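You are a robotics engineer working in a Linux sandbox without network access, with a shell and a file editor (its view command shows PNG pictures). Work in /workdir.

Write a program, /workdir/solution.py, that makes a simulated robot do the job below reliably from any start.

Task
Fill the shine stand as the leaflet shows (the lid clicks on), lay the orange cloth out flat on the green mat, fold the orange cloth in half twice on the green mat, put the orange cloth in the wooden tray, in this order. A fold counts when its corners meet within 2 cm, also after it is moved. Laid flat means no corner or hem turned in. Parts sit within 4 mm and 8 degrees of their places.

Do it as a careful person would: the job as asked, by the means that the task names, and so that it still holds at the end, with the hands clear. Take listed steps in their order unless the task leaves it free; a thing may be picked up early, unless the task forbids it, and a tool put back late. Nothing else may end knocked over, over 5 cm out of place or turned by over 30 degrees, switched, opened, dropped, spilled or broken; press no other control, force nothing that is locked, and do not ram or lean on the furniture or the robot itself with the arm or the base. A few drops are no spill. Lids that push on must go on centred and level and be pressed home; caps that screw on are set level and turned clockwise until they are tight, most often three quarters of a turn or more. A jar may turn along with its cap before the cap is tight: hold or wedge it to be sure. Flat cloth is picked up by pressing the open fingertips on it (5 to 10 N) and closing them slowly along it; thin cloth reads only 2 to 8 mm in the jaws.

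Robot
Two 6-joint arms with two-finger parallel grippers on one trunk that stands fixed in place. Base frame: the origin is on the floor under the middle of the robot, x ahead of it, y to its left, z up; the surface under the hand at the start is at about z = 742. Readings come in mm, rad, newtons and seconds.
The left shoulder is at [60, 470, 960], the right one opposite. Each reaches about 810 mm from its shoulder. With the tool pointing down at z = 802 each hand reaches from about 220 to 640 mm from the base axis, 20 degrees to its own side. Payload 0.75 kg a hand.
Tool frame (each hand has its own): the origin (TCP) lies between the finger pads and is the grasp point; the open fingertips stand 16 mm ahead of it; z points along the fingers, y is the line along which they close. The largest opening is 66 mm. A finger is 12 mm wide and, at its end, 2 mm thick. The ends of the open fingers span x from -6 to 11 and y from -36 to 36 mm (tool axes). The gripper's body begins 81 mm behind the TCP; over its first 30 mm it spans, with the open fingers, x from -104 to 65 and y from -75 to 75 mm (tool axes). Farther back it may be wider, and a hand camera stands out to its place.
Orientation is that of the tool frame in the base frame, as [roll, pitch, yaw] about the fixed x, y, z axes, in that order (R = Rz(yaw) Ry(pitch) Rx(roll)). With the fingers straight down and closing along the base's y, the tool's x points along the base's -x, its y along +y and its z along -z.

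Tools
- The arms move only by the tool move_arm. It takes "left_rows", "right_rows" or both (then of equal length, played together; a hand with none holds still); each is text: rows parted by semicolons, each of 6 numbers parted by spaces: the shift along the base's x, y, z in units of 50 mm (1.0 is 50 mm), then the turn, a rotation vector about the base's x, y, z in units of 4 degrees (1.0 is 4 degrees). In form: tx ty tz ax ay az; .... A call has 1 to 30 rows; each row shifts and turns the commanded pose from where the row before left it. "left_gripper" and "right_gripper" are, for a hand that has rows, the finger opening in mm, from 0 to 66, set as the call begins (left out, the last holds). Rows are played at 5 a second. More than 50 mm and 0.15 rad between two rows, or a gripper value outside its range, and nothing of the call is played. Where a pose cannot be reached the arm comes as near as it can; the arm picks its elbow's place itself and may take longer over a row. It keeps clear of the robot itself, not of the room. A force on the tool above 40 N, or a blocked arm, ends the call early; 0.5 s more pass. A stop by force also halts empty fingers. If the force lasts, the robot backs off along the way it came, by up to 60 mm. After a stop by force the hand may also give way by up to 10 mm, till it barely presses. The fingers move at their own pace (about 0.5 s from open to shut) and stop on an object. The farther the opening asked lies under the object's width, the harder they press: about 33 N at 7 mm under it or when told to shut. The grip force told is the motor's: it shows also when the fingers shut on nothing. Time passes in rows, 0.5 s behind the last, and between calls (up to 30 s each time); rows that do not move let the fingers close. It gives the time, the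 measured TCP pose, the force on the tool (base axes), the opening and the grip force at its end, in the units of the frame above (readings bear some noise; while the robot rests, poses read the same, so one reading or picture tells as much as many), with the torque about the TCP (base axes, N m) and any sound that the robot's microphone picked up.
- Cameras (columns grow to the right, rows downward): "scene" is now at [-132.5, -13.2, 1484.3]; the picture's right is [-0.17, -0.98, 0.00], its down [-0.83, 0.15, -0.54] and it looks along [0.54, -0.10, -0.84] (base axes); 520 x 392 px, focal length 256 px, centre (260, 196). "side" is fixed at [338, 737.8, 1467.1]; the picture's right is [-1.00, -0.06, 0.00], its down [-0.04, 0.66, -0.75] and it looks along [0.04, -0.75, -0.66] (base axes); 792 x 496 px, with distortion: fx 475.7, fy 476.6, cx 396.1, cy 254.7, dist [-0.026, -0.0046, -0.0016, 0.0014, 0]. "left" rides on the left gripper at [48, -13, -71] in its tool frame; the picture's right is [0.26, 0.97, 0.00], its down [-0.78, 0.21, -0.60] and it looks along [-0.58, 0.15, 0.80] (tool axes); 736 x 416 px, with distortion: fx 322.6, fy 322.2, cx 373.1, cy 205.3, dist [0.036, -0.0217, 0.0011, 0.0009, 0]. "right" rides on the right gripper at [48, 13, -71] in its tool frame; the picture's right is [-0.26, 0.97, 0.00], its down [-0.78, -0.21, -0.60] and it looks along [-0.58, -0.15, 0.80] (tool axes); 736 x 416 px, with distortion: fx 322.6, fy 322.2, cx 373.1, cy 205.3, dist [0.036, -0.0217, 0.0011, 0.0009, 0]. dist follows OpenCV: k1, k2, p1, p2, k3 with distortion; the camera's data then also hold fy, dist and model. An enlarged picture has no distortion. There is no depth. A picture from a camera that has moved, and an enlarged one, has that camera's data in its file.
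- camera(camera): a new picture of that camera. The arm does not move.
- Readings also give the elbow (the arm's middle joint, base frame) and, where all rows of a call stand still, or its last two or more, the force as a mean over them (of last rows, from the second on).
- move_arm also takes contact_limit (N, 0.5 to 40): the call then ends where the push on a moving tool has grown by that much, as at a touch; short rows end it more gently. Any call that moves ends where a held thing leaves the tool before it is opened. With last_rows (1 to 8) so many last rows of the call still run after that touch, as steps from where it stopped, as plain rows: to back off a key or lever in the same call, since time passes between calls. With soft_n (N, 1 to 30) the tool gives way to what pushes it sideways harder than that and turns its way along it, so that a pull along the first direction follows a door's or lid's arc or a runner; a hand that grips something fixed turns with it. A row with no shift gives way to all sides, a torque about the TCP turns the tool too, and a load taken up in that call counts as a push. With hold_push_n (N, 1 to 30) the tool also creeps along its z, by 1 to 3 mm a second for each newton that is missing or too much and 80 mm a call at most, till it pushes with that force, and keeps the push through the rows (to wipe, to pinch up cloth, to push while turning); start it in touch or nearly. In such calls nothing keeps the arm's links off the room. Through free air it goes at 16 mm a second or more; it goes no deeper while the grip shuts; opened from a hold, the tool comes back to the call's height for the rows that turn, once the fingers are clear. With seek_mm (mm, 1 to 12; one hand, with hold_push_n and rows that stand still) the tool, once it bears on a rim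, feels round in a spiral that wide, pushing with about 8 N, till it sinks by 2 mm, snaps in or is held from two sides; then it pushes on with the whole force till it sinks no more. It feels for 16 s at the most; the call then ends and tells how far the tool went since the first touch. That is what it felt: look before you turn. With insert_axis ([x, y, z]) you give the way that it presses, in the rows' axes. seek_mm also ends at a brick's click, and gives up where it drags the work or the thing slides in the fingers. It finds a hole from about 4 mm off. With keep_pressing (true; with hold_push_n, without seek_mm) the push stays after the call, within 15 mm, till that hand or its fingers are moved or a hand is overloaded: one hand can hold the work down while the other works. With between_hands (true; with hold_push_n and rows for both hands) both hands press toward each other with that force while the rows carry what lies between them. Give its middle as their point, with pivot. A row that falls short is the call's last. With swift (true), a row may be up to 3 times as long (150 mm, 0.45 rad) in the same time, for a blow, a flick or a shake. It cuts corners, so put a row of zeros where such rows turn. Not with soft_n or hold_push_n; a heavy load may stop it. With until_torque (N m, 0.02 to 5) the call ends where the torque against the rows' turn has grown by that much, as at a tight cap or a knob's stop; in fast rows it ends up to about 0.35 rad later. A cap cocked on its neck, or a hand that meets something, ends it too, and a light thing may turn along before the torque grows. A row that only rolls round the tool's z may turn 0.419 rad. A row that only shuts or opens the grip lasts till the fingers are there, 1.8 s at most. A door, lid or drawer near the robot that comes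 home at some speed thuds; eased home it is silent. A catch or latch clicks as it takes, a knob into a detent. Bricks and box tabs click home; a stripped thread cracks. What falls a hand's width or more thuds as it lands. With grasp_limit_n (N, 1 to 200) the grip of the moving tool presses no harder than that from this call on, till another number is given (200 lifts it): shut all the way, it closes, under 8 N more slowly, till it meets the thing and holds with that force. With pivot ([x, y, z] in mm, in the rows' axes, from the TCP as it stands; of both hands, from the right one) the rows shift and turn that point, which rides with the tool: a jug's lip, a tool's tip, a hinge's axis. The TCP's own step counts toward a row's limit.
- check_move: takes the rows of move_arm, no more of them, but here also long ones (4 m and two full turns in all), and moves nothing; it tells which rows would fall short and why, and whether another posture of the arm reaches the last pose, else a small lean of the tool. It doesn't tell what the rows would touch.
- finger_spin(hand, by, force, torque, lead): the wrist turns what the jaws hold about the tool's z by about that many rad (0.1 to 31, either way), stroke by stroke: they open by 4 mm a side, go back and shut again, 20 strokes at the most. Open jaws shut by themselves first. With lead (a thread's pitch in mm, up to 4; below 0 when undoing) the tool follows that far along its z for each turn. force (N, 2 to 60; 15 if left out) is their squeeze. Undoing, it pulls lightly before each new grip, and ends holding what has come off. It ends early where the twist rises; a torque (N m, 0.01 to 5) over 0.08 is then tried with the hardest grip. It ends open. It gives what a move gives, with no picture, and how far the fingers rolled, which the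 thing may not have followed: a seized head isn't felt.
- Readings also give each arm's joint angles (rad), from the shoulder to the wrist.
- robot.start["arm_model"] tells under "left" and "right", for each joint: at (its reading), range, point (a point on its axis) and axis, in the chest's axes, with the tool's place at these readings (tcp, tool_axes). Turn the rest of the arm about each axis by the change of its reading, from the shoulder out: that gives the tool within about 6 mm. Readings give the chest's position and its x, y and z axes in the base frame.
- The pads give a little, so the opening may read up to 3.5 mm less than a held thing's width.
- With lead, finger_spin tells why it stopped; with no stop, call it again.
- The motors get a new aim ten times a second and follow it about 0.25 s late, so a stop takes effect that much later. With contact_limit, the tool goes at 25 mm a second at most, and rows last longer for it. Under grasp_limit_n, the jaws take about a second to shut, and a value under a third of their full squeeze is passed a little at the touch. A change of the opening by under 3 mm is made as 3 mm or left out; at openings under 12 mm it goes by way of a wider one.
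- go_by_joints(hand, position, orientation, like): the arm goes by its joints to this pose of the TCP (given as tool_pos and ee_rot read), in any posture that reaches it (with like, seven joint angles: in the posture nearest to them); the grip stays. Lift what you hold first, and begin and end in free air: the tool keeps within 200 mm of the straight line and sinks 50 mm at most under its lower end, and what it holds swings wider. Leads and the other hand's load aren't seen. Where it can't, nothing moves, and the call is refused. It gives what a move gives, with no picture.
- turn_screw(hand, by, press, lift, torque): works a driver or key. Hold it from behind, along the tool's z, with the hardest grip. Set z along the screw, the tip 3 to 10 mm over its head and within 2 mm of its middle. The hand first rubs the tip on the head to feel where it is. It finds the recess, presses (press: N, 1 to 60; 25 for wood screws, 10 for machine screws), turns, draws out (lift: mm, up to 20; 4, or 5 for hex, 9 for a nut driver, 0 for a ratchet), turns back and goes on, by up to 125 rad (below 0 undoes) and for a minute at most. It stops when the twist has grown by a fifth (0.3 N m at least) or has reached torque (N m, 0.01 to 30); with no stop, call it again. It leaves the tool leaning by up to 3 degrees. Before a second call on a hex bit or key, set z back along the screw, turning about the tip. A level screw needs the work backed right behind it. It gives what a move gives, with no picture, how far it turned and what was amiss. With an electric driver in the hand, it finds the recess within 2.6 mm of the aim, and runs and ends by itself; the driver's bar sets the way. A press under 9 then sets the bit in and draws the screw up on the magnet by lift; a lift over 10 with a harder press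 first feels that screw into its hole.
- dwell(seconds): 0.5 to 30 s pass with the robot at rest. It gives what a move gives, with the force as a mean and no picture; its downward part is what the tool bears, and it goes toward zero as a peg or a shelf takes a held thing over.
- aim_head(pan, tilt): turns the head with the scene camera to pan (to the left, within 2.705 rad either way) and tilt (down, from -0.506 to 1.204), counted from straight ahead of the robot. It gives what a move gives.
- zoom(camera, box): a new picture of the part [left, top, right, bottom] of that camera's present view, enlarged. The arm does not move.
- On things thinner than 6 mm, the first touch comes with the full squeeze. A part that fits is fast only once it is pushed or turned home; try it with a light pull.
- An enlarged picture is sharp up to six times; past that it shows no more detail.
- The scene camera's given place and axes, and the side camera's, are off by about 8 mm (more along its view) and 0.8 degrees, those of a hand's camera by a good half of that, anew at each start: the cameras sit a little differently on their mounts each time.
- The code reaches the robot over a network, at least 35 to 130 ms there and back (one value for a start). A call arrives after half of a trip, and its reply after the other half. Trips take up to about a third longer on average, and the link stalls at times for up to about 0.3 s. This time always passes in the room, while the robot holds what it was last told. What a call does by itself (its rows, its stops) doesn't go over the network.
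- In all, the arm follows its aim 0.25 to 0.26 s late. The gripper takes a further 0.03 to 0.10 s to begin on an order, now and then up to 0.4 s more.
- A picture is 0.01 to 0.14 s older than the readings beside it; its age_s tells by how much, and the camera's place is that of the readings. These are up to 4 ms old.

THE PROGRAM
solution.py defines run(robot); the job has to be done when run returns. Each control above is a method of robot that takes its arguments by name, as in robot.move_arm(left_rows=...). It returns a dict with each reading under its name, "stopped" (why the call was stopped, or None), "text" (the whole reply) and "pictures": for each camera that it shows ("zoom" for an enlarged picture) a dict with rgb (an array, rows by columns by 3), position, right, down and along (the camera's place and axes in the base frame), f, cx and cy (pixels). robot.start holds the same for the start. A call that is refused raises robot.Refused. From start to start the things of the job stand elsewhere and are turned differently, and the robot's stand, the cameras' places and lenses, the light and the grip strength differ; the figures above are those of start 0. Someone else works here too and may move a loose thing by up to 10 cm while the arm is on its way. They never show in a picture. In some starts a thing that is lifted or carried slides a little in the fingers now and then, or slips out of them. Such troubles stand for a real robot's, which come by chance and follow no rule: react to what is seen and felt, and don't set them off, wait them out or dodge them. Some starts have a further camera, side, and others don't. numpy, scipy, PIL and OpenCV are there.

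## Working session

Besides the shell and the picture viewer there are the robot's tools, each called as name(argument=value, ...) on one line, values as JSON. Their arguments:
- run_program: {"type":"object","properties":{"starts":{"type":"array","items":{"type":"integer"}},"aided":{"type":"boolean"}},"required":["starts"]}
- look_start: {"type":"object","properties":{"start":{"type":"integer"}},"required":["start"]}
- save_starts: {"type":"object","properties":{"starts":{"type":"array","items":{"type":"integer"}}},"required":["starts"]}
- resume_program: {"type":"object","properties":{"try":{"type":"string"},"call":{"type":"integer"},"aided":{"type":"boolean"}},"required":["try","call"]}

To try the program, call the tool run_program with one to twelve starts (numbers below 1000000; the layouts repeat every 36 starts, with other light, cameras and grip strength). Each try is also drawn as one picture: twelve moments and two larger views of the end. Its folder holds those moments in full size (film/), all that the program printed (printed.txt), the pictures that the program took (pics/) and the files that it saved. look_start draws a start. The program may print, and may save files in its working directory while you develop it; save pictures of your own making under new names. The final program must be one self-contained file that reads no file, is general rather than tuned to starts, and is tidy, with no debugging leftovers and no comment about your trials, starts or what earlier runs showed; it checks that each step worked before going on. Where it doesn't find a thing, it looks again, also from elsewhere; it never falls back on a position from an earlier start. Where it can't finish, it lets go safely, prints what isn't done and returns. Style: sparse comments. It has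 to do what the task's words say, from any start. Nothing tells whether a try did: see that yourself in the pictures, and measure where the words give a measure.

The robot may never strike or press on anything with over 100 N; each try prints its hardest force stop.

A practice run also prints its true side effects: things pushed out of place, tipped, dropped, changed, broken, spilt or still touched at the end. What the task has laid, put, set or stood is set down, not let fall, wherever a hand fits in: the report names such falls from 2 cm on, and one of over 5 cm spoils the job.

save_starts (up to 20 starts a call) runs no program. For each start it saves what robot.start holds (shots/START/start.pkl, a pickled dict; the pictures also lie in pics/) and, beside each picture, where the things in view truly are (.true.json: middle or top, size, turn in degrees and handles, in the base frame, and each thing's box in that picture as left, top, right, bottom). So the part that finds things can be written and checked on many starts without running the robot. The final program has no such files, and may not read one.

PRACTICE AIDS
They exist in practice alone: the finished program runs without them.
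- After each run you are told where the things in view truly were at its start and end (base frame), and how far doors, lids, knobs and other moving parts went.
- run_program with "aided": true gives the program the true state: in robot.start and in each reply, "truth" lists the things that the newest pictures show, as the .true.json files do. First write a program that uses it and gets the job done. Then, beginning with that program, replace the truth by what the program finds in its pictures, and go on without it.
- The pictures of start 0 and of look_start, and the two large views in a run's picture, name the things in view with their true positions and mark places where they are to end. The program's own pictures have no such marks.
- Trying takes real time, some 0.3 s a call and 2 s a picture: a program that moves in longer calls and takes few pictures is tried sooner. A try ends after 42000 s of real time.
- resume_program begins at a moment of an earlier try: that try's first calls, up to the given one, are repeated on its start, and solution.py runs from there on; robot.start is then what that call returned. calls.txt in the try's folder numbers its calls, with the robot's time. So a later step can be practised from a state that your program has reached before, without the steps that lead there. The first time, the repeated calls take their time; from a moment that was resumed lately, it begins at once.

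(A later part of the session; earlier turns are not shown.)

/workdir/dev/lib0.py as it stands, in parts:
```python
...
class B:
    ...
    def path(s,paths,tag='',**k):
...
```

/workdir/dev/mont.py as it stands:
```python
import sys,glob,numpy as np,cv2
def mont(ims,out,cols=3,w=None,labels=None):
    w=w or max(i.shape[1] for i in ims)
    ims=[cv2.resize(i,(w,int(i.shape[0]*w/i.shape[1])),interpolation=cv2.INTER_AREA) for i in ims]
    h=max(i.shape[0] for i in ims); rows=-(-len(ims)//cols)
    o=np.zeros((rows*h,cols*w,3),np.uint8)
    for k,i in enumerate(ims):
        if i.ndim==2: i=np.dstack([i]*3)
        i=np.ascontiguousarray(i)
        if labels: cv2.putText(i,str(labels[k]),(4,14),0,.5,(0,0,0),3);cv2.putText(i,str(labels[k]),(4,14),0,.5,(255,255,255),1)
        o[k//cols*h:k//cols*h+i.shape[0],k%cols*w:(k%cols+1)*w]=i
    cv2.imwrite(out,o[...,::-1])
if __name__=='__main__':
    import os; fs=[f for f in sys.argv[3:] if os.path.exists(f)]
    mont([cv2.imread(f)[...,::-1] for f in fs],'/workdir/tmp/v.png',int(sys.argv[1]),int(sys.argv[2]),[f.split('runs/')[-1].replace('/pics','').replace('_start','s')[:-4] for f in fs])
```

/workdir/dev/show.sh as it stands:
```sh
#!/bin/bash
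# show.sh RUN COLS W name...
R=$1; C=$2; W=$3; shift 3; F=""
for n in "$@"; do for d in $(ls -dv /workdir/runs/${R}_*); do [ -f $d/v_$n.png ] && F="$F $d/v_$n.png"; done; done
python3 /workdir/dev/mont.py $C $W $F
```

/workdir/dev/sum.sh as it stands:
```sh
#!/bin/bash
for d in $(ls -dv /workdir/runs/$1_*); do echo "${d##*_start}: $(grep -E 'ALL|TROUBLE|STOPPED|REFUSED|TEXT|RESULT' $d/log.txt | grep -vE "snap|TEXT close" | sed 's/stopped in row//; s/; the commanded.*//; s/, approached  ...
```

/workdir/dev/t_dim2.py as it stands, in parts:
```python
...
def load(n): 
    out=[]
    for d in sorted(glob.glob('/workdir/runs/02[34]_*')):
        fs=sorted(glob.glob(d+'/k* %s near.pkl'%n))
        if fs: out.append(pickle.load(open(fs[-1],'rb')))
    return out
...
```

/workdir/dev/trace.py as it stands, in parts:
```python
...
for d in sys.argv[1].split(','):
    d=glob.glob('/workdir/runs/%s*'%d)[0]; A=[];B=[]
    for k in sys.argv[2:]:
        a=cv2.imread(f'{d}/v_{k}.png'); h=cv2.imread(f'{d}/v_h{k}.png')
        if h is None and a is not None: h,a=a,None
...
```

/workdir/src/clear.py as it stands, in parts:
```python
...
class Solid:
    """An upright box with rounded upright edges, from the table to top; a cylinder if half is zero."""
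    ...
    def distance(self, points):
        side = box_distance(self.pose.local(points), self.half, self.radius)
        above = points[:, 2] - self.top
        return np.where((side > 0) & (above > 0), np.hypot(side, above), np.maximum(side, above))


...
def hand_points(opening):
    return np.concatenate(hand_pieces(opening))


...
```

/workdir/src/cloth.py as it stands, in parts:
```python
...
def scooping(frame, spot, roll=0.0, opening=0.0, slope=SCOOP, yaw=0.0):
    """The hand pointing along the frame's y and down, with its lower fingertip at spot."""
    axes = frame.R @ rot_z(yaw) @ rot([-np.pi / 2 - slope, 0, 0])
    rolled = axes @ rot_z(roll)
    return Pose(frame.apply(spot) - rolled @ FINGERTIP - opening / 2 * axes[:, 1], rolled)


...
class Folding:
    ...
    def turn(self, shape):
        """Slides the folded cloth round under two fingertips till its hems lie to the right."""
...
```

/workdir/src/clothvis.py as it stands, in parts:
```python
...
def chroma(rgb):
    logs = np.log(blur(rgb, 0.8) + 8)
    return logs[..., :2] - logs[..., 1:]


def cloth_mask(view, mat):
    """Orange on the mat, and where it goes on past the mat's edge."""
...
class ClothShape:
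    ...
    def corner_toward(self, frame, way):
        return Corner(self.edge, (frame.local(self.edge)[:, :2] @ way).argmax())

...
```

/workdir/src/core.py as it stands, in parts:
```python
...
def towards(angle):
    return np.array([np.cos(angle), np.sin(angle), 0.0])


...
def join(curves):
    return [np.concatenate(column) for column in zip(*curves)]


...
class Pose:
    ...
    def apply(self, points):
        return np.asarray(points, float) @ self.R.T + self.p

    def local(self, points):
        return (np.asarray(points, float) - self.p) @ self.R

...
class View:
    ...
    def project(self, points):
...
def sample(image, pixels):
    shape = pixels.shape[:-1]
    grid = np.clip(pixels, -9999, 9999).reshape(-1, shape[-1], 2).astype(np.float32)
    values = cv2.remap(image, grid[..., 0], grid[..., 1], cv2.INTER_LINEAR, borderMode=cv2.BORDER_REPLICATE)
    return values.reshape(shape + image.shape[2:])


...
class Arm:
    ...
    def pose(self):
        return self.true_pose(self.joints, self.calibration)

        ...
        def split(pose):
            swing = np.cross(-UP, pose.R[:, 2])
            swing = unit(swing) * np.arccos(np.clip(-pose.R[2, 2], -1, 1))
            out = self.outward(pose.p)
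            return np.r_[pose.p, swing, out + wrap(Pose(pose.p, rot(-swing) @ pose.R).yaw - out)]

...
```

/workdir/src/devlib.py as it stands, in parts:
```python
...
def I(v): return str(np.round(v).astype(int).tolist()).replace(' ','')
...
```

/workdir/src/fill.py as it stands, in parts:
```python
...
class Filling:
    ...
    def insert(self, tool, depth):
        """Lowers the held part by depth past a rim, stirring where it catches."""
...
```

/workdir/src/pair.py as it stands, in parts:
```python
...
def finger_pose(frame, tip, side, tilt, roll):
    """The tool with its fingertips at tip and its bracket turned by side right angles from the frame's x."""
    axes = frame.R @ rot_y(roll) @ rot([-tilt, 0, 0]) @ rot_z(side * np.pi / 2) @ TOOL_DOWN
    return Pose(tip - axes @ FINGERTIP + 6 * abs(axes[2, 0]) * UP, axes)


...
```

run_program(starts=[1,2,4,5,7,8,12,15], aided=true)

```text
start 1: the program ran to its end; ended at 150 s after 107 calls; force stops 0; side effects: none; picture: runs/054_start1/film.png
truly, at the start (base frame, mm): small wax tin middle [241.0, 160.0, 754.0], turned 138.0 degrees; white lotion bottle middle [260.0, 334.0, 775.0], turned 57.0 degrees; red shine brush middle [347.0, 161.0, 756.0], turned 128.0 degrees; dauber middle [355.0, 330.0, 797.0], turned -90.0 degrees; blue tin lid middle [252.0, 263.0, 745.0], turned 96.0 degrees; orange cloth middle [457.0, -59.0, 753.0], its own corners [[545.0, 43.0, 744.0], [607.0, -102.0, 743.0], [417.0, -199.0, 743.0], [280.0, 29.0, 743.0]], 52% lying open; green mat top [445.0, -100.0, 742.0], turned -90.0 degrees; wooden tray top [415.0, -450.0, 745.0], turned -90.0 degrees; cork filler middle [410.0, 450.0, 762.0], turned 0.0 degrees; steel shank middle [305.0, 450.0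, 762.0], turned 0.0 degrees; dark heel lift middle [410.0, 541.0, 763.0], turned -90.0 degrees; steel toe plate middle [516.0, 538.0, 761.0], turned -90.0 degrees; pale heel lift middle [305.0, 541.0, 763.0], turned -90.0 degrees; pale heel lift middle [410.0, 636.0, 763.0], turned -90.0 degrees; ribbed top piece middle [515.0, 636.0, 763.0], turned -90.0 degrees; dark heel lift middle [305.0, 636.0, 763.0], turned -90.0 degrees
truly, at the end (base frame, mm): small wax tin middle [241.0, 160.0, 754.0], turned 138.0 degrees; white lotion bottle middle [260.0, 334.0, 775.0], turned 57.0 degrees; red shine brush middle [347.0, 161.0, 756.0], turned 128.0 degrees; dauber middle [355.0, 330.0, 797.0], turned -90.0 degrees; blue tin lid middle [252.0, 263.0, 745.0], turned 96.0 degrees; orange cloth middle [371.0, -28.0, 747.0], its own corners [[440.0, -129.0, 762.0], [416.0, -111.0, 743.0], [427.0, -107.0, 743.0], [439.0, -122.0, 752.0]], 29% lying open; green mat top [445.0, -100.0, 742.0], turned -90.0 degrees; wooden tray top [415.0, -450.0, 745.0], turned -90.0 degrees; steel shank middle [305.0, 450.0, 762.0], turned 0.0 degrees; pale heel lift middle [305.0, 541.0, 763.0], turned -90.0 degrees; cork filler middle [410.0, 450.0, 762.0], turned 0.0 degrees; dark heel lift middle [410.0, 541.0, 763.0], turned -90.0 degrees; wooden tray middle [415.0, -450.0, 753.0], turned -90.0 degrees; dark heel lift middle [305.0, 636.0, 763.0], turned -90.0 degrees; pale heel lift middle [410.0, 636.0, 763.0], turned -90.0 degrees; steel toe plate middle [516.0, 538.0, 761.0], turned -90.0 degrees

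start 2: the program ran to its end; ended at 150 s after 109 calls; force stops 0; side effects: none; picture: runs/054_start2/film.png
truly, at the start (base frame, mm): small wax tin middle [346.0, 220.0, 754.0], turned -91.0 degrees; white lotion bottle middle [277.0, 337.0, 775.0], turned 16.0 degrees; red shine brush middle [412.0, 205.0, 755.0], turned -93.0 degrees; dauber middle [405.0, 330.0, 797.0], turned -90.0 degrees; blue tin lid middle [487.0, 374.0, 745.0], turned 3.0 degrees; orange cloth middle [465.0, -57.0, 753.0], its own corners [[538.0, 55.0, 744.0], [622.0, -76.0, 743.0], [438.0, -206.0, 743.0], [276.0, 5.0, 743.0]], 52% lying open; green mat top [495.0, -100.0, 742.0], turned -90.0 degrees; wooden tray top [465.0, -450.0, 745.0], turned -90.0 degrees; steel shank middle [355.0, 450.0, 762.0], turned 0.0 degrees; cork filler middle [460.0, 450.0, 762.0], turned 0.0 degrees
truly, at the end (base frame, mm): small wax tin middle [346.0, 220.0, 754.0], turned -91.0 degrees; white lotion bottle middle [277.0, 337.0, 775.0], turned 16.0 degrees; red shine brush middle [412.0, 205.0, 755.0], turned -93.0 degrees; dauber middle [405.0, 330.0, 797.0], turned -90.0 degrees; blue tin lid middle [487.0, 374.0, 745.0], turned 3.0 degrees; orange cloth middle [424.0, -29.0, 747.0], its own corners [[493.0, -127.0, 772.0], [462.0, -114.0, 743.0], [473.0, -113.0, 743.0], [491.0, -119.0, 762.0]], 29% lying open; green mat top [495.0, -100.0, 742.0], turned -90.0 degrees; wooden tray top [465.0, -450.0, 745.0], turned -90.0 degrees; steel shank middle [355.0, 450.0, 762.0], turned 0.0 degrees; pale heel lift middle [355.0, 541.0, 763.0], turned -90.0 degrees; dark heel lift middle [355.0, 636.0, 763.0], turned -90.0 degrees; cork filler middle [460.0, 450.0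, 762.0], turned 0.0 degrees; dark heel lift middle [460.0, 541.0, 763.0], turned -90.0 degrees; wooden tray middle [465.0, -450.0, 753.0], turned -90.0 degrees; pale heel lift middle [460.0, 636.0, 763.0], turned -90.0 degrees; steel toe plate middle [566.0, 538.0, 761.0], turned -90.0 degrees

start 4: the program ran to its end; ended at 138 s after 89 calls; force stops 0; side effects: sh cloth is still touched; picture: runs/054_start4/film.png
truly, at the start (base frame, mm): small wax tin middle [480.0, 358.0, 754.0], turned 55.0 degrees; white lotion bottle middle [297.0, 305.0, 775.0], turned -129.0 degrees; red shine brush middle [370.0, 193.0, 755.0], turned 87.0 degrees; dauber middle [405.0, 330.0, 797.0], turned -90.0 degrees; blue tin lid middle [298.0, 380.0, 745.0], turned 7.0 degrees; orange cloth middle [519.0, -73.0, 753.0], its own corners [[587.0, 42.0, 745.0], [676.0, -89.0, 743.0], [500.0, -219.0, 743.0], [331.0, -14.0, 743.0]], 52% lying open; green mat top [495.0, -100.0, 742.0], turned -90.0 degrees; wooden tray top [465.0, -450.0, 745.0], turned -90.0 degrees; cork filler middle [460.0, 450.0, 762.0], turned 0.0 degrees; steel shank middle [355.0, 450.0, 762.0], turned 0.0 degrees; dark heel lift middle [460.0, 541.0, 763.0], turned -90.0 degrees; pale heel lift middle [355.0, 541.0, 763.0], turned -90.0 degrees; steel toe plate middle [566.0, 538.0, 761.0], turned -90.0 degrees
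truly, at the end (base frame, mm): small wax tin middle [480.0, 358.0, 754.0], turned 55.0 degrees; white lotion bottle middle [297.0, 305.0, 775.0], turned -129.0 degrees; red shine brush middle [370.0, 193.0, 755.0], turned 87.0 degrees; dauber middle [405.0, 330.0, 797.0], turned -90.0 degrees; blue tin lid middle [298.0, 380.0, 745.0], turned 7.0 degrees; orange cloth middle [368.0, -19.0, 807.0], its own corners [[254.0, 6.0, 849.0], [471.0, -88.0, 743.0], [481.0, -93.0, 743.0], [266.0, -8.0, 841.0]], 28% lying open; green mat top [495.0, -100.0, 742.0], turned -90.0 degrees; wooden tray middle [465.0, -450.0, 753.0], turned -90.0 degrees

start 5: the program ran to its end; ended at 154 s after 111 calls; force stops 0; side effects: none; picture: runs/054_start5/film.png
truly, at the start (base frame, mm): small wax tin middle [346.0, 110.0, 754.0], turned 154.0 degrees; white lotion bottle middle [350.0, 237.0, 775.0], turned -147.0 degrees; red shine brush middle [446.0, 107.0, 756.0], turned 115.0 degrees; dauber middle [455.0, 280.0, 797.0], turned -90.0 degrees; blue tin lid middle [590.0, 302.0, 745.0], turned -35.0 degrees; orange cloth middle [527.0, -128.0, 753.0], its own corners [[588.0, -11.0, 744.0], [685.0, -136.0, 743.0], [512.0, -275.0, 743.0], [336.0, -83.0, 743.0]], 51% lying open; green mat top [545.0, -150.0, 742.0], turned -90.0 degrees; wooden tray top [515.0, -500.0, 745.0], turned -90.0 degrees; steel shank middle [405.0, 400.0, 762.0], turned 0.0 degrees; cork filler middle [510.0, 400.0, 762.0], turned 0.0 degrees; pale heel lift middle [405.0, 491.0, 763.0], turned -90.0 degrees
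truly, at the end (base frame, mm): small wax tin middle [346.0, 110.0, 754.0], turned 154.0 degrees; white lotion bottle middle [350.0, 237.0, 775.0], turned -147.0 degrees; red shine brush middle [446.0, 107.0, 756.0], turned 115.0 degrees; dauber middle [455.0, 280.0, 797.0], turned -90.0 degrees; blue tin lid middle [590.0, 302.0, 745.0], turned -35.0 degrees; orange cloth middle [430.0, -48.0, 751.0], its own corners [[494.0, -141.0, 750.0], [484.0, -142.0, 743.0], [492.0, -140.0, 743.0], [430.0, -83.0, 746.0]], 23% lying open; green mat top [545.0, -150.0, 742.0], turned -90.0 degrees; wooden tray top [515.0, -500.0, 745.0], turned -90.0 degrees; pale heel lift middle [405.0, 491.0, 763.0], turned -90.0 degrees; steel shank middle [405.0, 400.0, 762.0], turned 0.0 degrees; dark heel lift middle [405.0, 586.0, 763.0], turned -90.0 degrees; dark heel lift middle [510.0, 491.0, 763.0], turned -90.0 degrees; cork filler middle [510.0, 400.0, 762.0], turned 0.0 degrees; pale heel lift middle [510.0, 586.0, 763.0], turned -90.0 degrees; wooden tray middle [515.0, -500.0, 753.0], turned -90.0 degrees; steel toe plate middle [616.0, 488.0, 761.0], turned -90.0 degrees

start 7: the program ran to its end; ended at 135 s after 87 calls; force stops 0; side effects: sh cloth is still touched; picture: runs/054_start7/film.png
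truly, at the start (base frame, mm): small wax tin middle [250.0, 124.0, 754.0], turned -81.0 degrees; white lotion bottle middle [274.0, 306.0, 775.0], turned 52.0 degrees; red shine brush middle [348.0, 125.0, 755.0], turned 99.0 degrees; dauber middle [355.0, 280.0, 797.0], turned -90.0 degrees; blue tin lid middle [246.0, 223.0, 745.0], turned 100.0 degrees; orange cloth middle [448.0, -109.0, 753.0], its own corners [[516.0, 4.0, 744.0], [603.0, -128.0, 743.0], [424.0, -259.0, 743.0], [261.0, -54.0, 743.0]], 51% lying open; green mat top [445.0, -150.0, 742.0], turned -90.0 degrees; wooden tray top [415.0, -500.0, 745.0], turned -90.0 degrees; cork filler middle [410.0, 400.0, 762.0], turned 0.0 degrees; steel shank middle [305.0, 400.0, 762.0], turned 0.0 degrees; dark heel lift middle [410.0, 491.0, 763.0], turned -90.0 degrees; pale heel lift middle [305.0, 491.0, 763.0], turned -90.0 degrees; steel toe plate middle [516.0, 488.0, 761.0], turned -90.0 degrees; pale heel lift middle [410.0, 586.0, 763.0], turned -90.0 degrees; dark heel lift middle [305.0, 586.0, 763.0], turned -90.0 degrees
truly, at the end (base frame, mm): white lotion bottle middle [274.0, 306.0, 775.0], turned 52.0 degrees; red shine brush middle [348.0, 125.0, 755.0], turned 99.0 degrees; dauber middle [355.0, 280.0, 797.0], turned -90.0 degrees; blue tin lid middle [246.0, 223.0, 745.0], turned 100.0 degrees; orange cloth middle [332.0, -43.0, 809.0], its own corners [[246.0, -2.0, 809.0], [432.0, -116.0, 743.0], [442.0, -121.0, 743.0], [253.0, -27.0, 827.0]], 30% lying open; green mat top [445.0, -150.0, 742.0], turned -90.0 degrees; wooden tray top [415.0, -500.0, 745.0], turned -90.0 degrees; wooden tray middle [415.0, -500.0, 753.0], turned -90.0 degrees

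start 8: the program ran to its end; ended at 131 s after 85 calls; force stops 0; side effects: sh cloth is still touched; picture: runs/054_start8/film.png
truly, at the start (base frame, mm): small wax tin middle [295.0, 96.0, 754.0], turned 152.0 degrees; white lotion bottle middle [288.0, 283.0, 775.0], turned -95.0 degrees; red shine brush middle [386.0, 135.0, 755.0], turned 112.0 degrees; dauber middle [405.0, 230.0, 797.0], turned -90.0 degrees; blue tin lid middle [295.0, 210.0, 745.0], turned -87.0 degrees; orange cloth middle [543.0, -167.0, 753.0], its own corners [[643.0, -81.0, 744.0], [688.0, -232.0, 743.0], [471.0, -297.0, 743.0], [381.0, -54.0, 743.0]], 52% lying open; green mat top [495.0, -200.0, 742.0], turned -90.0 degrees; wooden tray top [465.0, -550.0, 745.0], turned -90.0 degrees; steel shank middle [355.0, 350.0, 762.0], turned 0.0 degrees; cork filler middle [460.0, 350.0, 762.0], turned 0.0 degrees; pale heel lift middle [355.0, 441.0, 763.0], turned -90.0 degrees
truly, at the end (base frame, mm): small wax tin middle [295.0, 96.0, 754.0], turned 152.0 degrees; white lotion bottle middle [288.0, 283.0, 775.0], turned -95.0 degrees; red shine brush middle [386.0, 135.0, 755.0], turned 112.0 degrees; dauber middle [405.0, 230.0, 797.0], turned -90.0 degrees; blue tin lid middle [295.0, 210.0, 745.0], turned -87.0 degrees; orange cloth middle [369.0, -60.0, 804.0], its own corners [[250.0, -27.0, 823.0], [469.0, -140.0, 743.0], [477.0, -137.0, 743.0], [261.0, -40.0, 829.0]], 28% lying open; green mat top [495.0, -200.0, 742.0], turned -90.0 degrees; wooden tray top [465.0, -550.0, 745.0], turned -90.0 degrees; steel shank middle [355.0, 350.0, 762.0], turned 0.0 degrees; cork filler middle [460.0, 350.0, 762.0], turned 0.0 degrees; wooden tray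 middle [465.0, -550.0, 753.0], turned -90.0 degrees

start 12: the program ran to its end; ended at 165 s after 111 calls; force stops 0; side effects: none; picture: runs/054_start12/film.png
truly, at the start (base frame, mm): small wax tin middle [349.0, 92.0, 754.0], turned -71.0 degrees; white lotion bottle middle [372.0, 274.0, 775.0], turned 178.0 degrees; red shine brush middle [445.0, 120.0, 755.0], turned -109.0 degrees; dauber middle [455.0, 230.0, 797.0], turned -90.0 degrees; blue tin lid middle [451.0, 293.0, 745.0], turned 69.0 degrees; orange cloth middle [505.0, -187.0, 753.0], its own corners [[593.0, -87.0, 744.0], [657.0, -232.0, 743.0], [455.0, -328.0, 743.0], [330.0, -96.0, 743.0]], 52% lying open; green mat top [545.0, -200.0, 742.0], turned -90.0 degrees; wooden tray top [515.0, -550.0, 745.0], turned -90.0 degrees; wooden tray middle [515.0, -550.0, 753.0], turned -90.0 degrees; steel shank middle [405.0, 350.0, 762.0], turned 0.0 degrees
truly, at the end (base frame, mm): small wax tin middle [349.0, 92.0, 754.0], turned -71.0 degrees; white lotion bottle middle [372.0, 274.0, 775.0], turned 178.0 degrees; red shine brush middle [445.0, 120.0, 755.0], turned -109.0 degrees; dauber middle [455.0, 230.0, 797.0], turned -90.0 degrees; blue tin lid middle [451.0, 293.0, 745.0], turned 69.0 degrees; orange cloth middle [432.0, -117.0, 748.0], its own corners [[379.0, -76.0, 760.0], [484.0, -193.0, 743.0], [498.0, -210.0, 743.0], [487.0, -196.0, 760.0]], 29% lying open; green mat top [545.0, -200.0, 742.0], turned -90.0 degrees; wooden tray top [515.0, -550.0, 745.0], turned -90.0 degrees; pale heel lift middle [405.0, 441.0, 763.0], turned -90.0 degrees; dark heel lift middle [405.0, 536.0, 763.0], turned -90.0 degrees; steel shank middle [405.0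, 350.0, 762.0], turned 0.0 degrees; dark heel lift middle [510.0, 441.0, 763.0], turned -90.0 degrees; pale heel lift middle [510.0, 536.0, 763.0], turned -90.0 degrees; wooden tray middle [515.0, -550.0, 753.0], turned -90.0 degrees; cork filler middle [510.0, 350.0, 762.0], turned 0.0 degrees; steel toe plate middle [616.0, 438.0, 761.0], turned -90.0 degrees

start 15: the program ran to its end; ended at 150 s after 108 calls; force stops 0; side effects: none; picture: runs/054_start15/film.png
truly, at the start (base frame, mm): small wax tin middle [305.0, 127.0, 754.0], turned -74.0 degrees; white lotion bottle middle [270.0, 372.0, 775.0], turned -58.0 degrees; red shine brush middle [381.0, 187.0, 755.0], turned 92.0 degrees; dauber middle [405.0, 280.0, 797.0], turned -90.0 degrees; blue tin lid middle [257.0, 281.0, 745.0], turned 35.0 degrees; orange cloth middle [462.0, -176.0, 753.0], its own corners [[552.0, -78.0, 743.0], [613.0, -224.0, 743.0], [409.0, -318.0, 743.0], [289.0, -78.0, 743.0]], 53% lying open; green mat top [495.0, -150.0, 742.0], turned -90.0 degrees; wooden tray top [465.0, -500.0, 745.0], turned -90.0 degrees; steel shank middle [355.0, 400.0, 762.0], turned 0.0 degrees; cork filler middle [460.0, 400.0, 762.0], turned 0.0 degrees; pale heel lift middle [355.0, 491.0, 763.0], turned -90.0 degrees; dark heel lift middle [460.0, 491.0, 763.0], turned -90.0 degrees; steel toe plate middle [566.0, 488.0, 761.0], turned -90.0 degrees
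truly, at the end (base frame, mm): small wax tin middle [305.0, 127.0, 754.0], turned -74.0 degrees; white lotion bottle middle [270.0, 372.0, 775.0], turned -58.0 degrees; red shine brush middle [381.0, 187.0, 755.0], turned 92.0 degrees; dauber middle [405.0, 280.0, 797.0], turned -90.0 degrees; blue tin lid middle [257.0, 281.0, 745.0], turned 35.0 degrees; orange cloth middle [411.0, -90.0, 748.0], its own corners [[348.0, -84.0, 756.0], [454.0, -166.0, 743.0], [473.0, -181.0, 743.0], [470.0, -168.0, 774.0]], 29% lying open; green mat top [495.0, -150.0, 742.0], turned -90.0 degrees; wooden tray top [465.0, -500.0, 745.0], turned -90.0 degrees; pale heel lift middle [355.0, 491.0, 763.0], turned -90.0 degrees; steel shank middle [355.0, 400.0, 762.0], turned 0.0 degrees; dark heel lift middle [355.0, 586.0, 763.0], turned -90.0 degrees; dark heel lift middle [460.0, 491.0, 763.0], turned -90.0 degrees; cork filler middle [460.0, 400.0, 762.0], turned 0.0 degrees; wooden tray middle [465.0, -500.0, 753.0], turned -90.0 degrees; pale heel lift middle [460.0, 586.0, 763.0], turned -90.0 degrees; steel toe plate middle [566.0, 488.0, 761.0], turned -90.0 degrees
```

```bash
cd /workdir && dev/sum.sh 054 110; for d in $(ls -dv runs/054*); do echo $d; grep -E "^TR (shut|held|over|set)|NOTE apex" $d/log.txt | cut -c1-120; done; dev/show.sh 054 4 480 fold2
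```

```text
1: f1 xy 16 3d 16 [[9, -12, 2], [9, -11, 2]]|f2 xy 30 3d 36 [[14,-29,20],[-11,-12,1],[0,-8,1],[12,-22,10]]| 
2: f1 xy 12 3d 12 [[5, -9, 2], [7, -9, 3]]|f2 xy 34 3d 44 [[7,-28,30],[-25,-17,1],[-14,-15,1],[5,-20,20]]| 
4: f1 xy 15 3d 15 [[-5, -13, 0], [-3, -12, 0]]|TROUBLE fold_again the cloth slipped out of the fingers|TROUBLE the cloth slipped out of the fingers| 
5: f1 xy 15 3d 15 [[12, -8, 2], [3, -8, 1]]|f2 xy 86 3d 86 [[-2,-7,8],[-12,-8,1],[-4,-6,1],[-67,50,4]]| 
7: f1 xy 17 3d 21 [[-5, -13, 1], [13, -10, 12]]|TROUBLE fold_again the cloth slipped out of the fingers|TROUBLE the cloth slipped out of the fingers| 
8: f1 xy 11 3d 11 [[10, -4, 2], [4, -7, 1]]|TROUBLE fold_again the cloth slipped out of the fingers|TROUBLE the cloth slipped out of the fingers| 
12: f1 xy 13 3d 13 [[11, -5, 2], [2, -6, 2]]|f2 xy 179 3d 180 [[-112,127,18],[-7,10,1],[7,-7,1],[-4,7,18]]| 
15: f1 xy 11 3d 11 [[8, -6, 2], [1, -10, 1]]|f2 xy 158 3d 159 [[-115,80,14],[-6,3,1],[14,-12,1],[10,1,32]]| 
runs/054_start1
TR shut [[24,14,25],[275,-18,1],[286,-9,2],[22,21,20]] tip [21,28,14] [7.6, 2.2]
TR held [3,-8] [[-4,-1,18],[-1,-1,9]]
NOTE apex FL,FR,NR,NL [[-166,-33,142],[-11,-12,1],[-2,-2,2],[-166,-26,141]] seen 
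TR over [[-7,-15,29],[-13,-12,1],[-2,-7,3],[-10,-11,23]] tip [-7,-3,17] [7.9, 1.8]
TR set [[-4,-15,25],[-10,-12,1],[1,-7,2],[-6,-10,19]] tip [-4,-2,13] [25.9, 1.8]
runs/054_start2
TR shut [[21,14,24],[281,-12,1],[291,-3,3],[23,22,18]] tip [22,29,14] [8.5, 2.2]
TR held [5,-8] [[1,-2,17],[-1,-1,7]]
NOTE apex FL,FR,NR,NL [[-178,-33,146],[-20,-16,1],[-10,-7,3],[-176,-25,141]] seen 
TR over [[-1,-16,28],[-24,-17,1],[-13,-14,3],[-7,-10,21]] tip [-8,-3,16] [8.4, 2.1]
TR set [[1,-16,26],[-24,-17,1],[-14,-15,1],[-4,-10,18]] tip [-5,-3,13] [26.4, 2.1]
runs/054_start4
TR shut [[30,30,1],[259,-34,1],[268,-41,1],[43,28,1]] tip [23,29,13] [2.6, 0.0]
TR held [-1,-6] [[-7,-8,-9],[-20,-10,-8]]
runs/054_start5
TR shut [[9,18,23],[280,-8,1],[288,-3,1],[3,38,20]] tip [21,28,14] [8.3, 1.5]
TR held [13,8] [[12,0,14],[18,11,-3]]
NOTE apex FL,FR,NR,NL [[-161,-10,150],[-8,-7,1],[0,-2,1],[-150,12,60]] seen 
TR over [[-7,9,24],[-12,-7,1],[-3,-3,1],[-68,50,3]] tip [-17,13,19] [8.5, 1.7]
TR set [[-5,10,19],[-12,-7,1],[-4,-4,1],[-68,50,3]] tip [-14,14,14] [25.5, 1.7]
runs/054_start7
TR shut [[41,4,1],[277,-19,1],[287,-24,1],[51,26,6]] tip [21,29,14] [4.0, 0.0]
TR held [-1,-1] [[-20,-26,9],[-30,-8,-3]]
runs/054_start8
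TR shut [[-28,33,1],[263,-24,1],[271,-22,1],[-16,40,4]] tip [23,28,16] [3.9, 0.0]
TR held [57,-7] [[51,-8,-13],[40,-1,-17]]
runs/054_start12
TR shut [[26,5,1],[273,-14,1],[280,-11,2],[29,29,11]] tip [23,27,14] [6.7, 2.1]
TR held [10,4] [[-3,-24,7],[-6,-1,-4]]
NOTE apex FL,FR,NR,NL [[-188,169,16],[-22,12,1],[-10,-1,1],[-150,39,134]] seen 
TR over [[-124,123,19],[-9,11,1],[6,0,1],[-20,14,14]] tip [-15,10,17] [7.0, 1.9]
TR set [[-112,127,18],[-6,9,1],[8,-4,1],[-16,13,10]] tip [-10,10,13] [26.1, 1.9]
runs/054_start15
TR shut [[40,26,2],[262,-31,1],[272,-29,1],[47,42,12]] tip [24,29,15] [3.1, 1.9]
TR held [2,-5] [[-16,-13,-6],[-22,6,-12]]
NOTE apex FL,FR,NR,NL [[-161,166,28],[-19,8,1],[-4,-4,1],[-145,41,117]] seen 
TR over [[-115,93,14],[-7,4,1],[13,-7,1],[-24,11,14]] tip [-6,2,19] [3.1, 1.9]
TR set [[-115,80,14],[-5,3,0],[14,-12,1],[-18,13,12]] tip [-2,1,14] [26.2, 1.9]
```

View /workdir/tmp/v.png

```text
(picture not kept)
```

```bash
cd /workdir; for d in $(ls -dv runs/054*); do echo $d $(grep "state turn" $d/log.txt); grep -E "NOTE up|^TR (t1|t2)" $d/log.txt | sed 's/FL,FR,NR,NL//; s/ tip.*//'; done; cat > dev/grid.py <<'E'
"grid.py RUN W name... : a row per name, a column per start"
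import cv2,numpy as np,sys,glob,os,re
ds=sorted(sum([glob.glob('/workdir/runs/%s*'%r) for r in sys.argv[1].split(',')],[]),key=lambda d:list(map(int,re.findall(r'\d+',d)))); W=int(sys.argv[2]); rows=[]
for k in sys.argv[3:]:
    R=[]
    for d in ds:
        f=f'{d}/v_{k}.png'; a=cv2.imread(f) if os.path.exists(f) else None
        if a is not None:
            if a.shape[1]==736: a=np.rot90(a[0:330,240:570],1 if k in('over','set','out') else -1)
            a=cv2.resize(a,(W,W*a.shape[0]//a.shape[1]),interpolation=cv2.INTER_AREA); cv2.putText(a,d.split('start')[-1]+' '+k,(2,12),0,.45,(255,255,255))
        R.append(a)
    h=max([len(a) for a in R if a is not None],default=1); rows.append(np.hstack([np.zeros((h,W,3),np.uint8) if a is None else a for a in R]))
cv2.imwrite('/workdir/tmp/v.png',np.vstack(rows))
E
python3 dev/grid.py 054 248 up t0 t1 t2 t3
```

```text
runs/054_start1 state turn at call 54
NOTE up  [[2,-1,1],[299,-24,1],[309,-14,2],[14,7,3]] seen 
TR t1 [[16,33,1],[298,-23,1],[308,-13,2],[25,35,4]]
TR t2 [[31,5,8],[279,-19,1],[290,-10,2],[33,9,11]]
runs/054_start2 state turn at call 55
NOTE up  [[1,-1,1],[296,-15,1],[307,-7,3],[10,5,3]] seen 
TR t1 [[13,31,1],[296,-15,1],[306,-6,3],[21,33,3]]
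TR t2 [[35,-2,9],[283,-12,1],[293,-3,3],[32,9,16]]
runs/054_start4 state turn at call 55
NOTE up  [[-14,15,1],[270,-31,1],[282,-36,1],[-3,3,1]] seen 
TR t1 [[28,69,0],[267,-32,1],[278,-38,1],[27,53,3]]
TR t2 [[30,37,1],[263,-33,1],[272,-39,1],[56,24,12]]
runs/054_start5 state turn at call 58
NOTE up  [[1,0,1],[297,-9,1],[305,-4,1],[11,21,3]] seen 
TR t1 [[21,30,1],[296,-9,1],[305,-4,1],[33,42,7]]
TR t2 [[29,3,16],[283,-8,1],[291,-4,1],[23,25,17]]
runs/054_start7 state turn at call 57
NOTE up  [[3,0,1],[299,-21,1],[308,-25,1],[14,3,3]] seen 
TR t1 [[21,44,1],[298,-21,1],[307,-25,1],[36,42,3]]
TR t2 [[43,11,1],[279,-20,1],[288,-24,1],[54,16,2]]
runs/054_start8 state turn at call 54
NOTE up  [[3,-1,1],[300,-32,1],[306,-27,1],[11,6,3]] seen 
TR t1 [[27,35,1],[299,-31,1],[306,-26,1],[38,42,2]]
TR t2 [[29,14,17],[268,-25,1],[276,-22,1],[33,32,12]]
runs/054_start12 state turn at call 56
NOTE up  [[2,-1,1],[296,-15,1],[302,-11,2],[8,7,3]] seen 
TR t1 [[27,40,1],[296,-15,1],[302,-11,2],[32,46,3]]
TR t2 [[40,14,1],[276,-14,1],[282,-11,2],[46,15,2]]
runs/054_start15 state turn at call 54
NOTE up  [[2,0,1],[296,-36,1],[305,-34,1],[11,3,3]] seen 
TR t1 [[20,44,1],[295,-36,1],[304,-34,1],[29,42,3]]
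TR t2 [[44,24,1],[264,-32,1],[273,-30,1],[58,28,2]]
```

View /workdir/tmp/v.png

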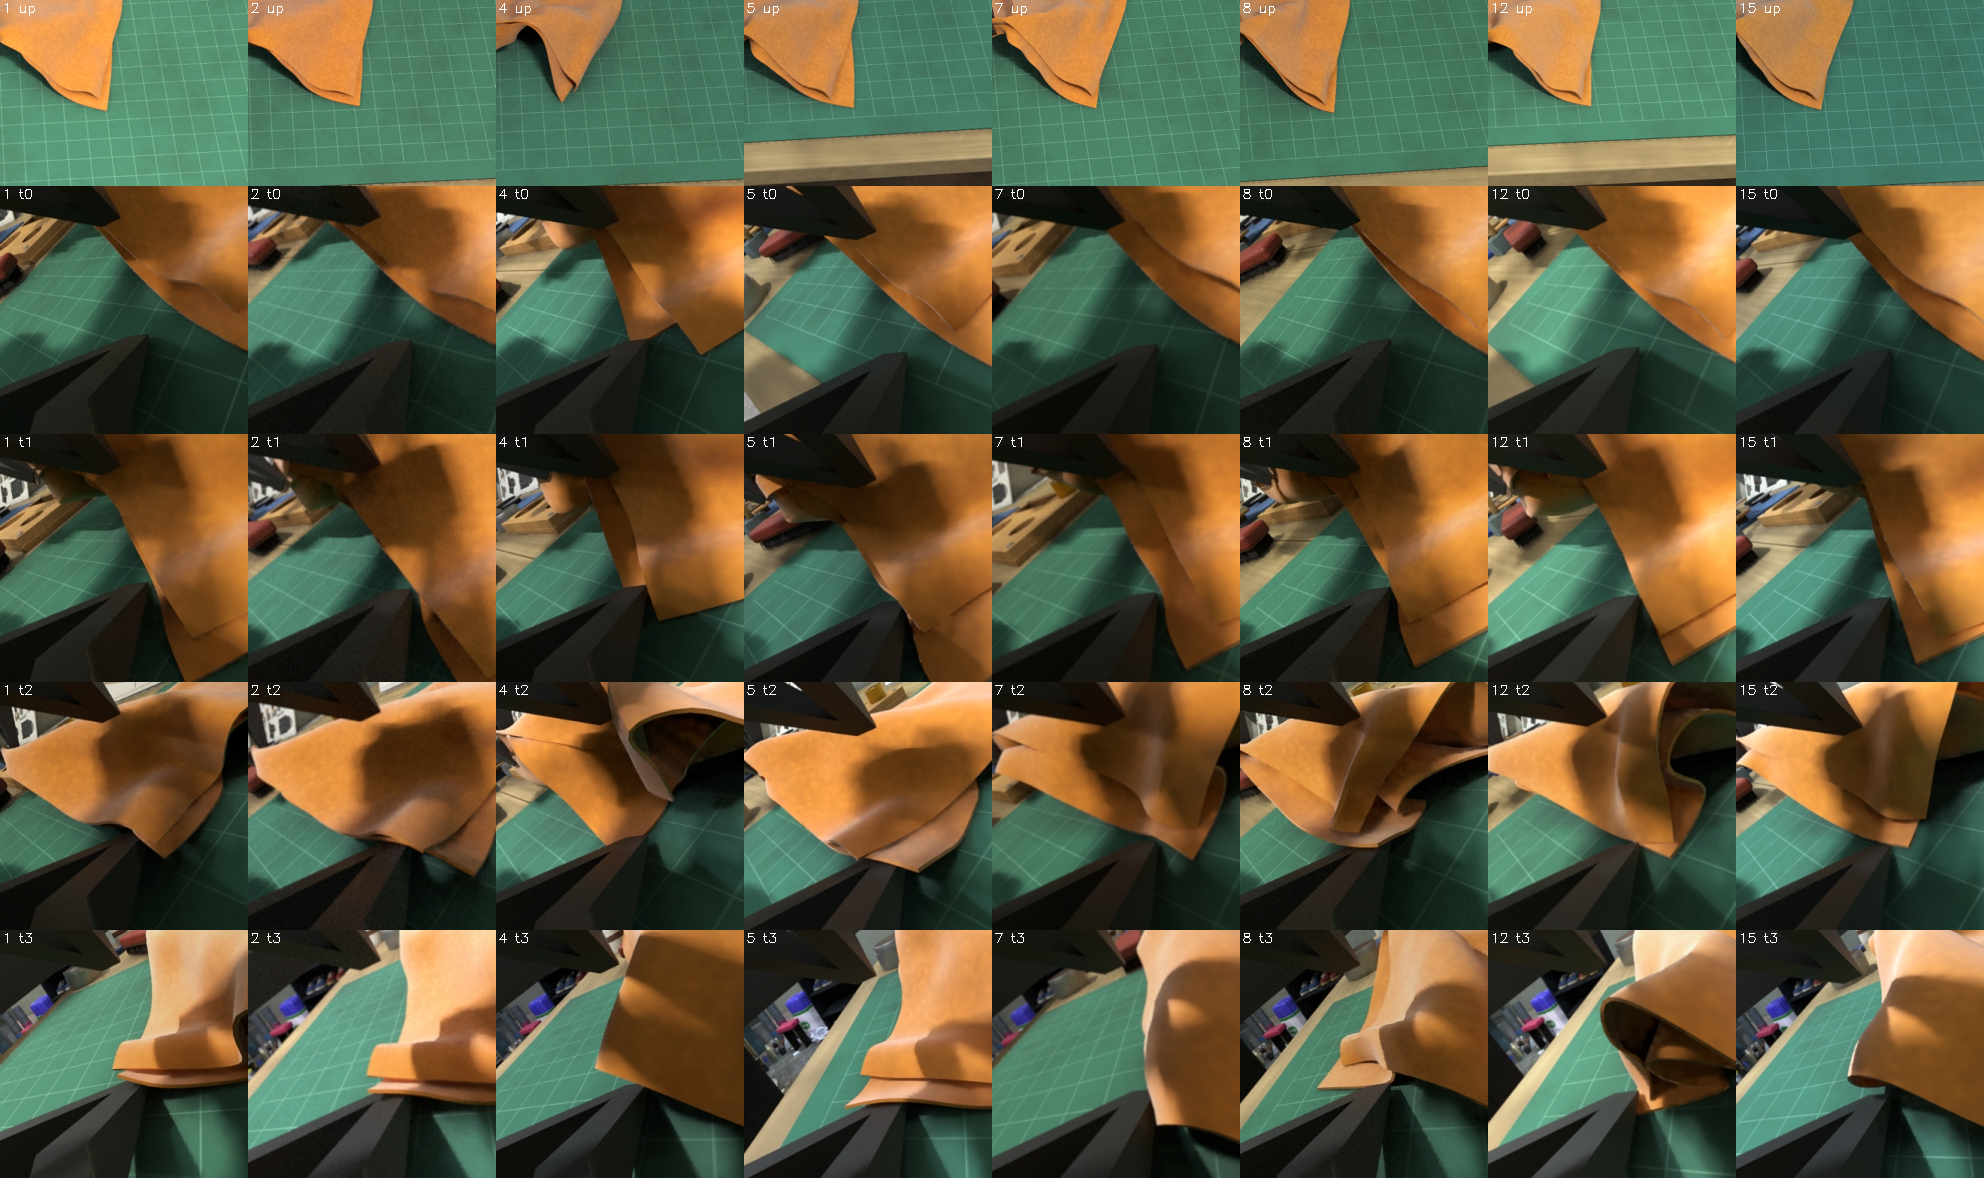

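```bash
cd /workdir && cat > dev/edge3d.py <<'E'
import sys,pickle,glob,re; sys.path.insert(0,'/workdir/src')
from cloth import *
for d in sorted(sum([glob.glob('/workdir/runs/%s*'%r) for r in sys.argv[1:]],[]),key=lambda d:list(map(int,re.findall(r'\d+',d)))):
    try: H,mat,F,c=pickle.load(open(glob.glob(d+'/k* up.pkl')[-1],'rb')); W=pickle.load(open(glob.glob(d+'/k* t0.pkl')[-1],'rb'))[0]
    except IndexError: continue
    s=ClothShape(H,cloth_mask(H,mat),MAT_Z); i=s.corner_toward(F,(-.6,-1)).index
    e=s.edge[(i-np.arange(0,150,2))%len(s.edge)]; zs=np.arange(-10,70.)
    pts=e[:,None]+(H.pose.p-e)[:,None]*(zs/(H.pose.p[2]-MAT_Z))[:,None]
    o=sample(chroma(W.rgb),W.project(pts))[...,0]>.15
    k=np.abs(np.diff(o.astype(int),axis=1)).argmax(1); ok=o.any(1)&~o.all(1); p=F.local(pts[np.arange(len(e)),k])[ok]
    a=F.local(e)
    print(d[-11:],'app',I(np.interp([30,50,70,90,110],a[:,1],a[:,0])),' '.join(I(q) for q in p[::7]))
E
python3 dev/edge3d.py 053 054; grep -h "^lift" runs/054_start{1,2,4,5,7,8,12,15}/log.txt | grep -v " r "
```

```text
/053_start2 app [10,19,37,55,88] [8,13,-4] [9,27,0] [12,40,2] [16,52,7] [20,63,14] [25,73,20] [28,84,28] [16,93,59] [35,102,46] [65,105,20]
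/054_start1 app [13,29,56,78,97] [-2,1,10] [4,13,4] [9,26,3] [14,38,6] [19,49,13] [23,57,23] [26,65,34] [38,74,31] [53,81,26] [64,92,22] [69,101,27]
/054_start2 app [11,24,48,71,89] [5,10,0] [7,23,2] [11,36,4] [15,48,9] [18,57,19] [21,65,30] [22,74,42] [42,83,29] [55,93,24] [64,105,19]
/054_start4 app [57,79,74,74,74] [-10,3,20] [4,19,-9] [-11,24,33] [-6,26,44] [2,29,51] [8,31,60] [16,36,66]
/054_start5 app [11,24,45,65,90] [3,9,3] [7,22,2] [12,35,3] [16,47,7] [20,57,16] [24,67,25] [26,77,36] [31,87,42] [56,94,21] [65,96,27]
/054_start7 app [15,38,68,92,90] [-38,11,66] [6,18,4] [11,31,6] [16,41,14] [19,50,25] [22,57,37] [36,65,32] [43,72,37] [52,82,36] [53,87,51] [67,100,28]
/054_start8 app [22,52,84,96,96] [11,2,-9] [6,17,8] [11,28,12] [16,38,19] [21,46,29] [26,54,39] [36,61,40] [40,69,51] [43,76,61] [48,84,67] [53,87,52]
054_start12 app [15,41,76,84,99] [2,6,4] [7,18,3] [12,31,5] [16,42,13] [19,51,24] [21,59,39] [35,66,34] [45,72,36] [53,82,36] [62,94,29] [59,95,48]
054_start15 app [16,38,73,114,114] [5,9,1] [10,22,2] [14,34,7] [19,44,14] [23,52,25] [27,59,36] [40,67,33] [41,72,48] [43,78,61]
lift 62 l -0.5 -1.4 3.3 F2 -3 -1 o7.6
lift 63 l 2.2 -1.0 3.0 F2 -3 -2 o8.5
lift 65 l -0.9 -1.5 3.1 F2 -2 -3 o2.6
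lift 65 l -0.0 -1.9 4.1 F3 -5 -2 o8.3
lift 64 l 1.3 0.9 3.0 F-1 0 -3 o4.0
lift 61 l -0.8 -0.7 -0.2 F0 0 -3 o3.9
lift 65 l 4.8 -1.4 7.5 F7 -9 -2 o6.7
lift 63 l -1.2 -0.4 -2.1 F0 -1 -3 o3.1
```

```bash
cd /workdir && cat > dev/chk.py <<'E'
import sys,pickle; sys.path.insert(0,'/workdir/src')
from cloth import *
from scipy.spatial import cKDTree
rig,ex=pickle.load(open('/workdir/runs/047_start2/turn.pkl','rb')); L,R=rig.arms
B=Solid(Pose([-120,0,0]),(300,700),0,870)
R.cocked=True
C=Pose([406,0,MAT_Z]) # left tip at origin
for tilt,roll in ((25,0),(35,0),(25,25),(35,25)):
  l=cKDTree(finger_pose(C,C.apply([0,0,22]),1,np.radians(tilt),np.radians(roll)).apply(hand_points(8)))
  for yaw in (-45,-55,-65,-80):
    out=[]
    for d in (45,55,65):
        u=towards(np.radians(90+yaw)); E=np.array([-d*.33,-d,2]); k=26/np.sin(np.radians(-yaw-18))
        h=scooping(C,E+k*u,0,56,np.radians(35),np.radians(yaw)).apply(hand_points(56))
        g=scooping(C,E-.5*k*u,0,56,np.radians(42),np.radians(yaw)).apply(hand_points(56))
        out.append('%3.0f/%3.0f'%(l.query(h)[0].min(),B.distance(g).min()))
    print(tilt,roll,yaw,*out)
E
python3 dev/chk.py
```

```text
25 0 -45   1/ 20   2/ 17   1/ 14
25 0 -55   1/ 24   2/ 20   2/ 17
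25 0 -65   2/ 26   2/ 23   3/ 21
25 0 -80   2/ 25   0/ 23   4/ 20
35 0 -45   1/ 20   1/ 17   3/ 14
35 0 -55   3/ 24   4/ 20   9/ 17
35 0 -65   2/ 26   6/ 23  16/ 21
35 0 -80   2/ 25   5/ 23   6/ 20
25 25 -45   1/ 20   1/ 17   2/ 14
25 25 -55   1/ 24   3/ 20   6/ 17
25 25 -65   3/ 26   3/ 23  10/ 21
25 25 -80   4/ 25   5/ 23  10/ 20
35 25 -45   1/ 20   2/ 17   3/ 14
35 25 -55   2/ 24   9/ 20  16/ 17
35 25 -65   5/ 26  12/ 23  20/ 21
35 25 -80   7/ 25  15/ 23  25/ 20
```

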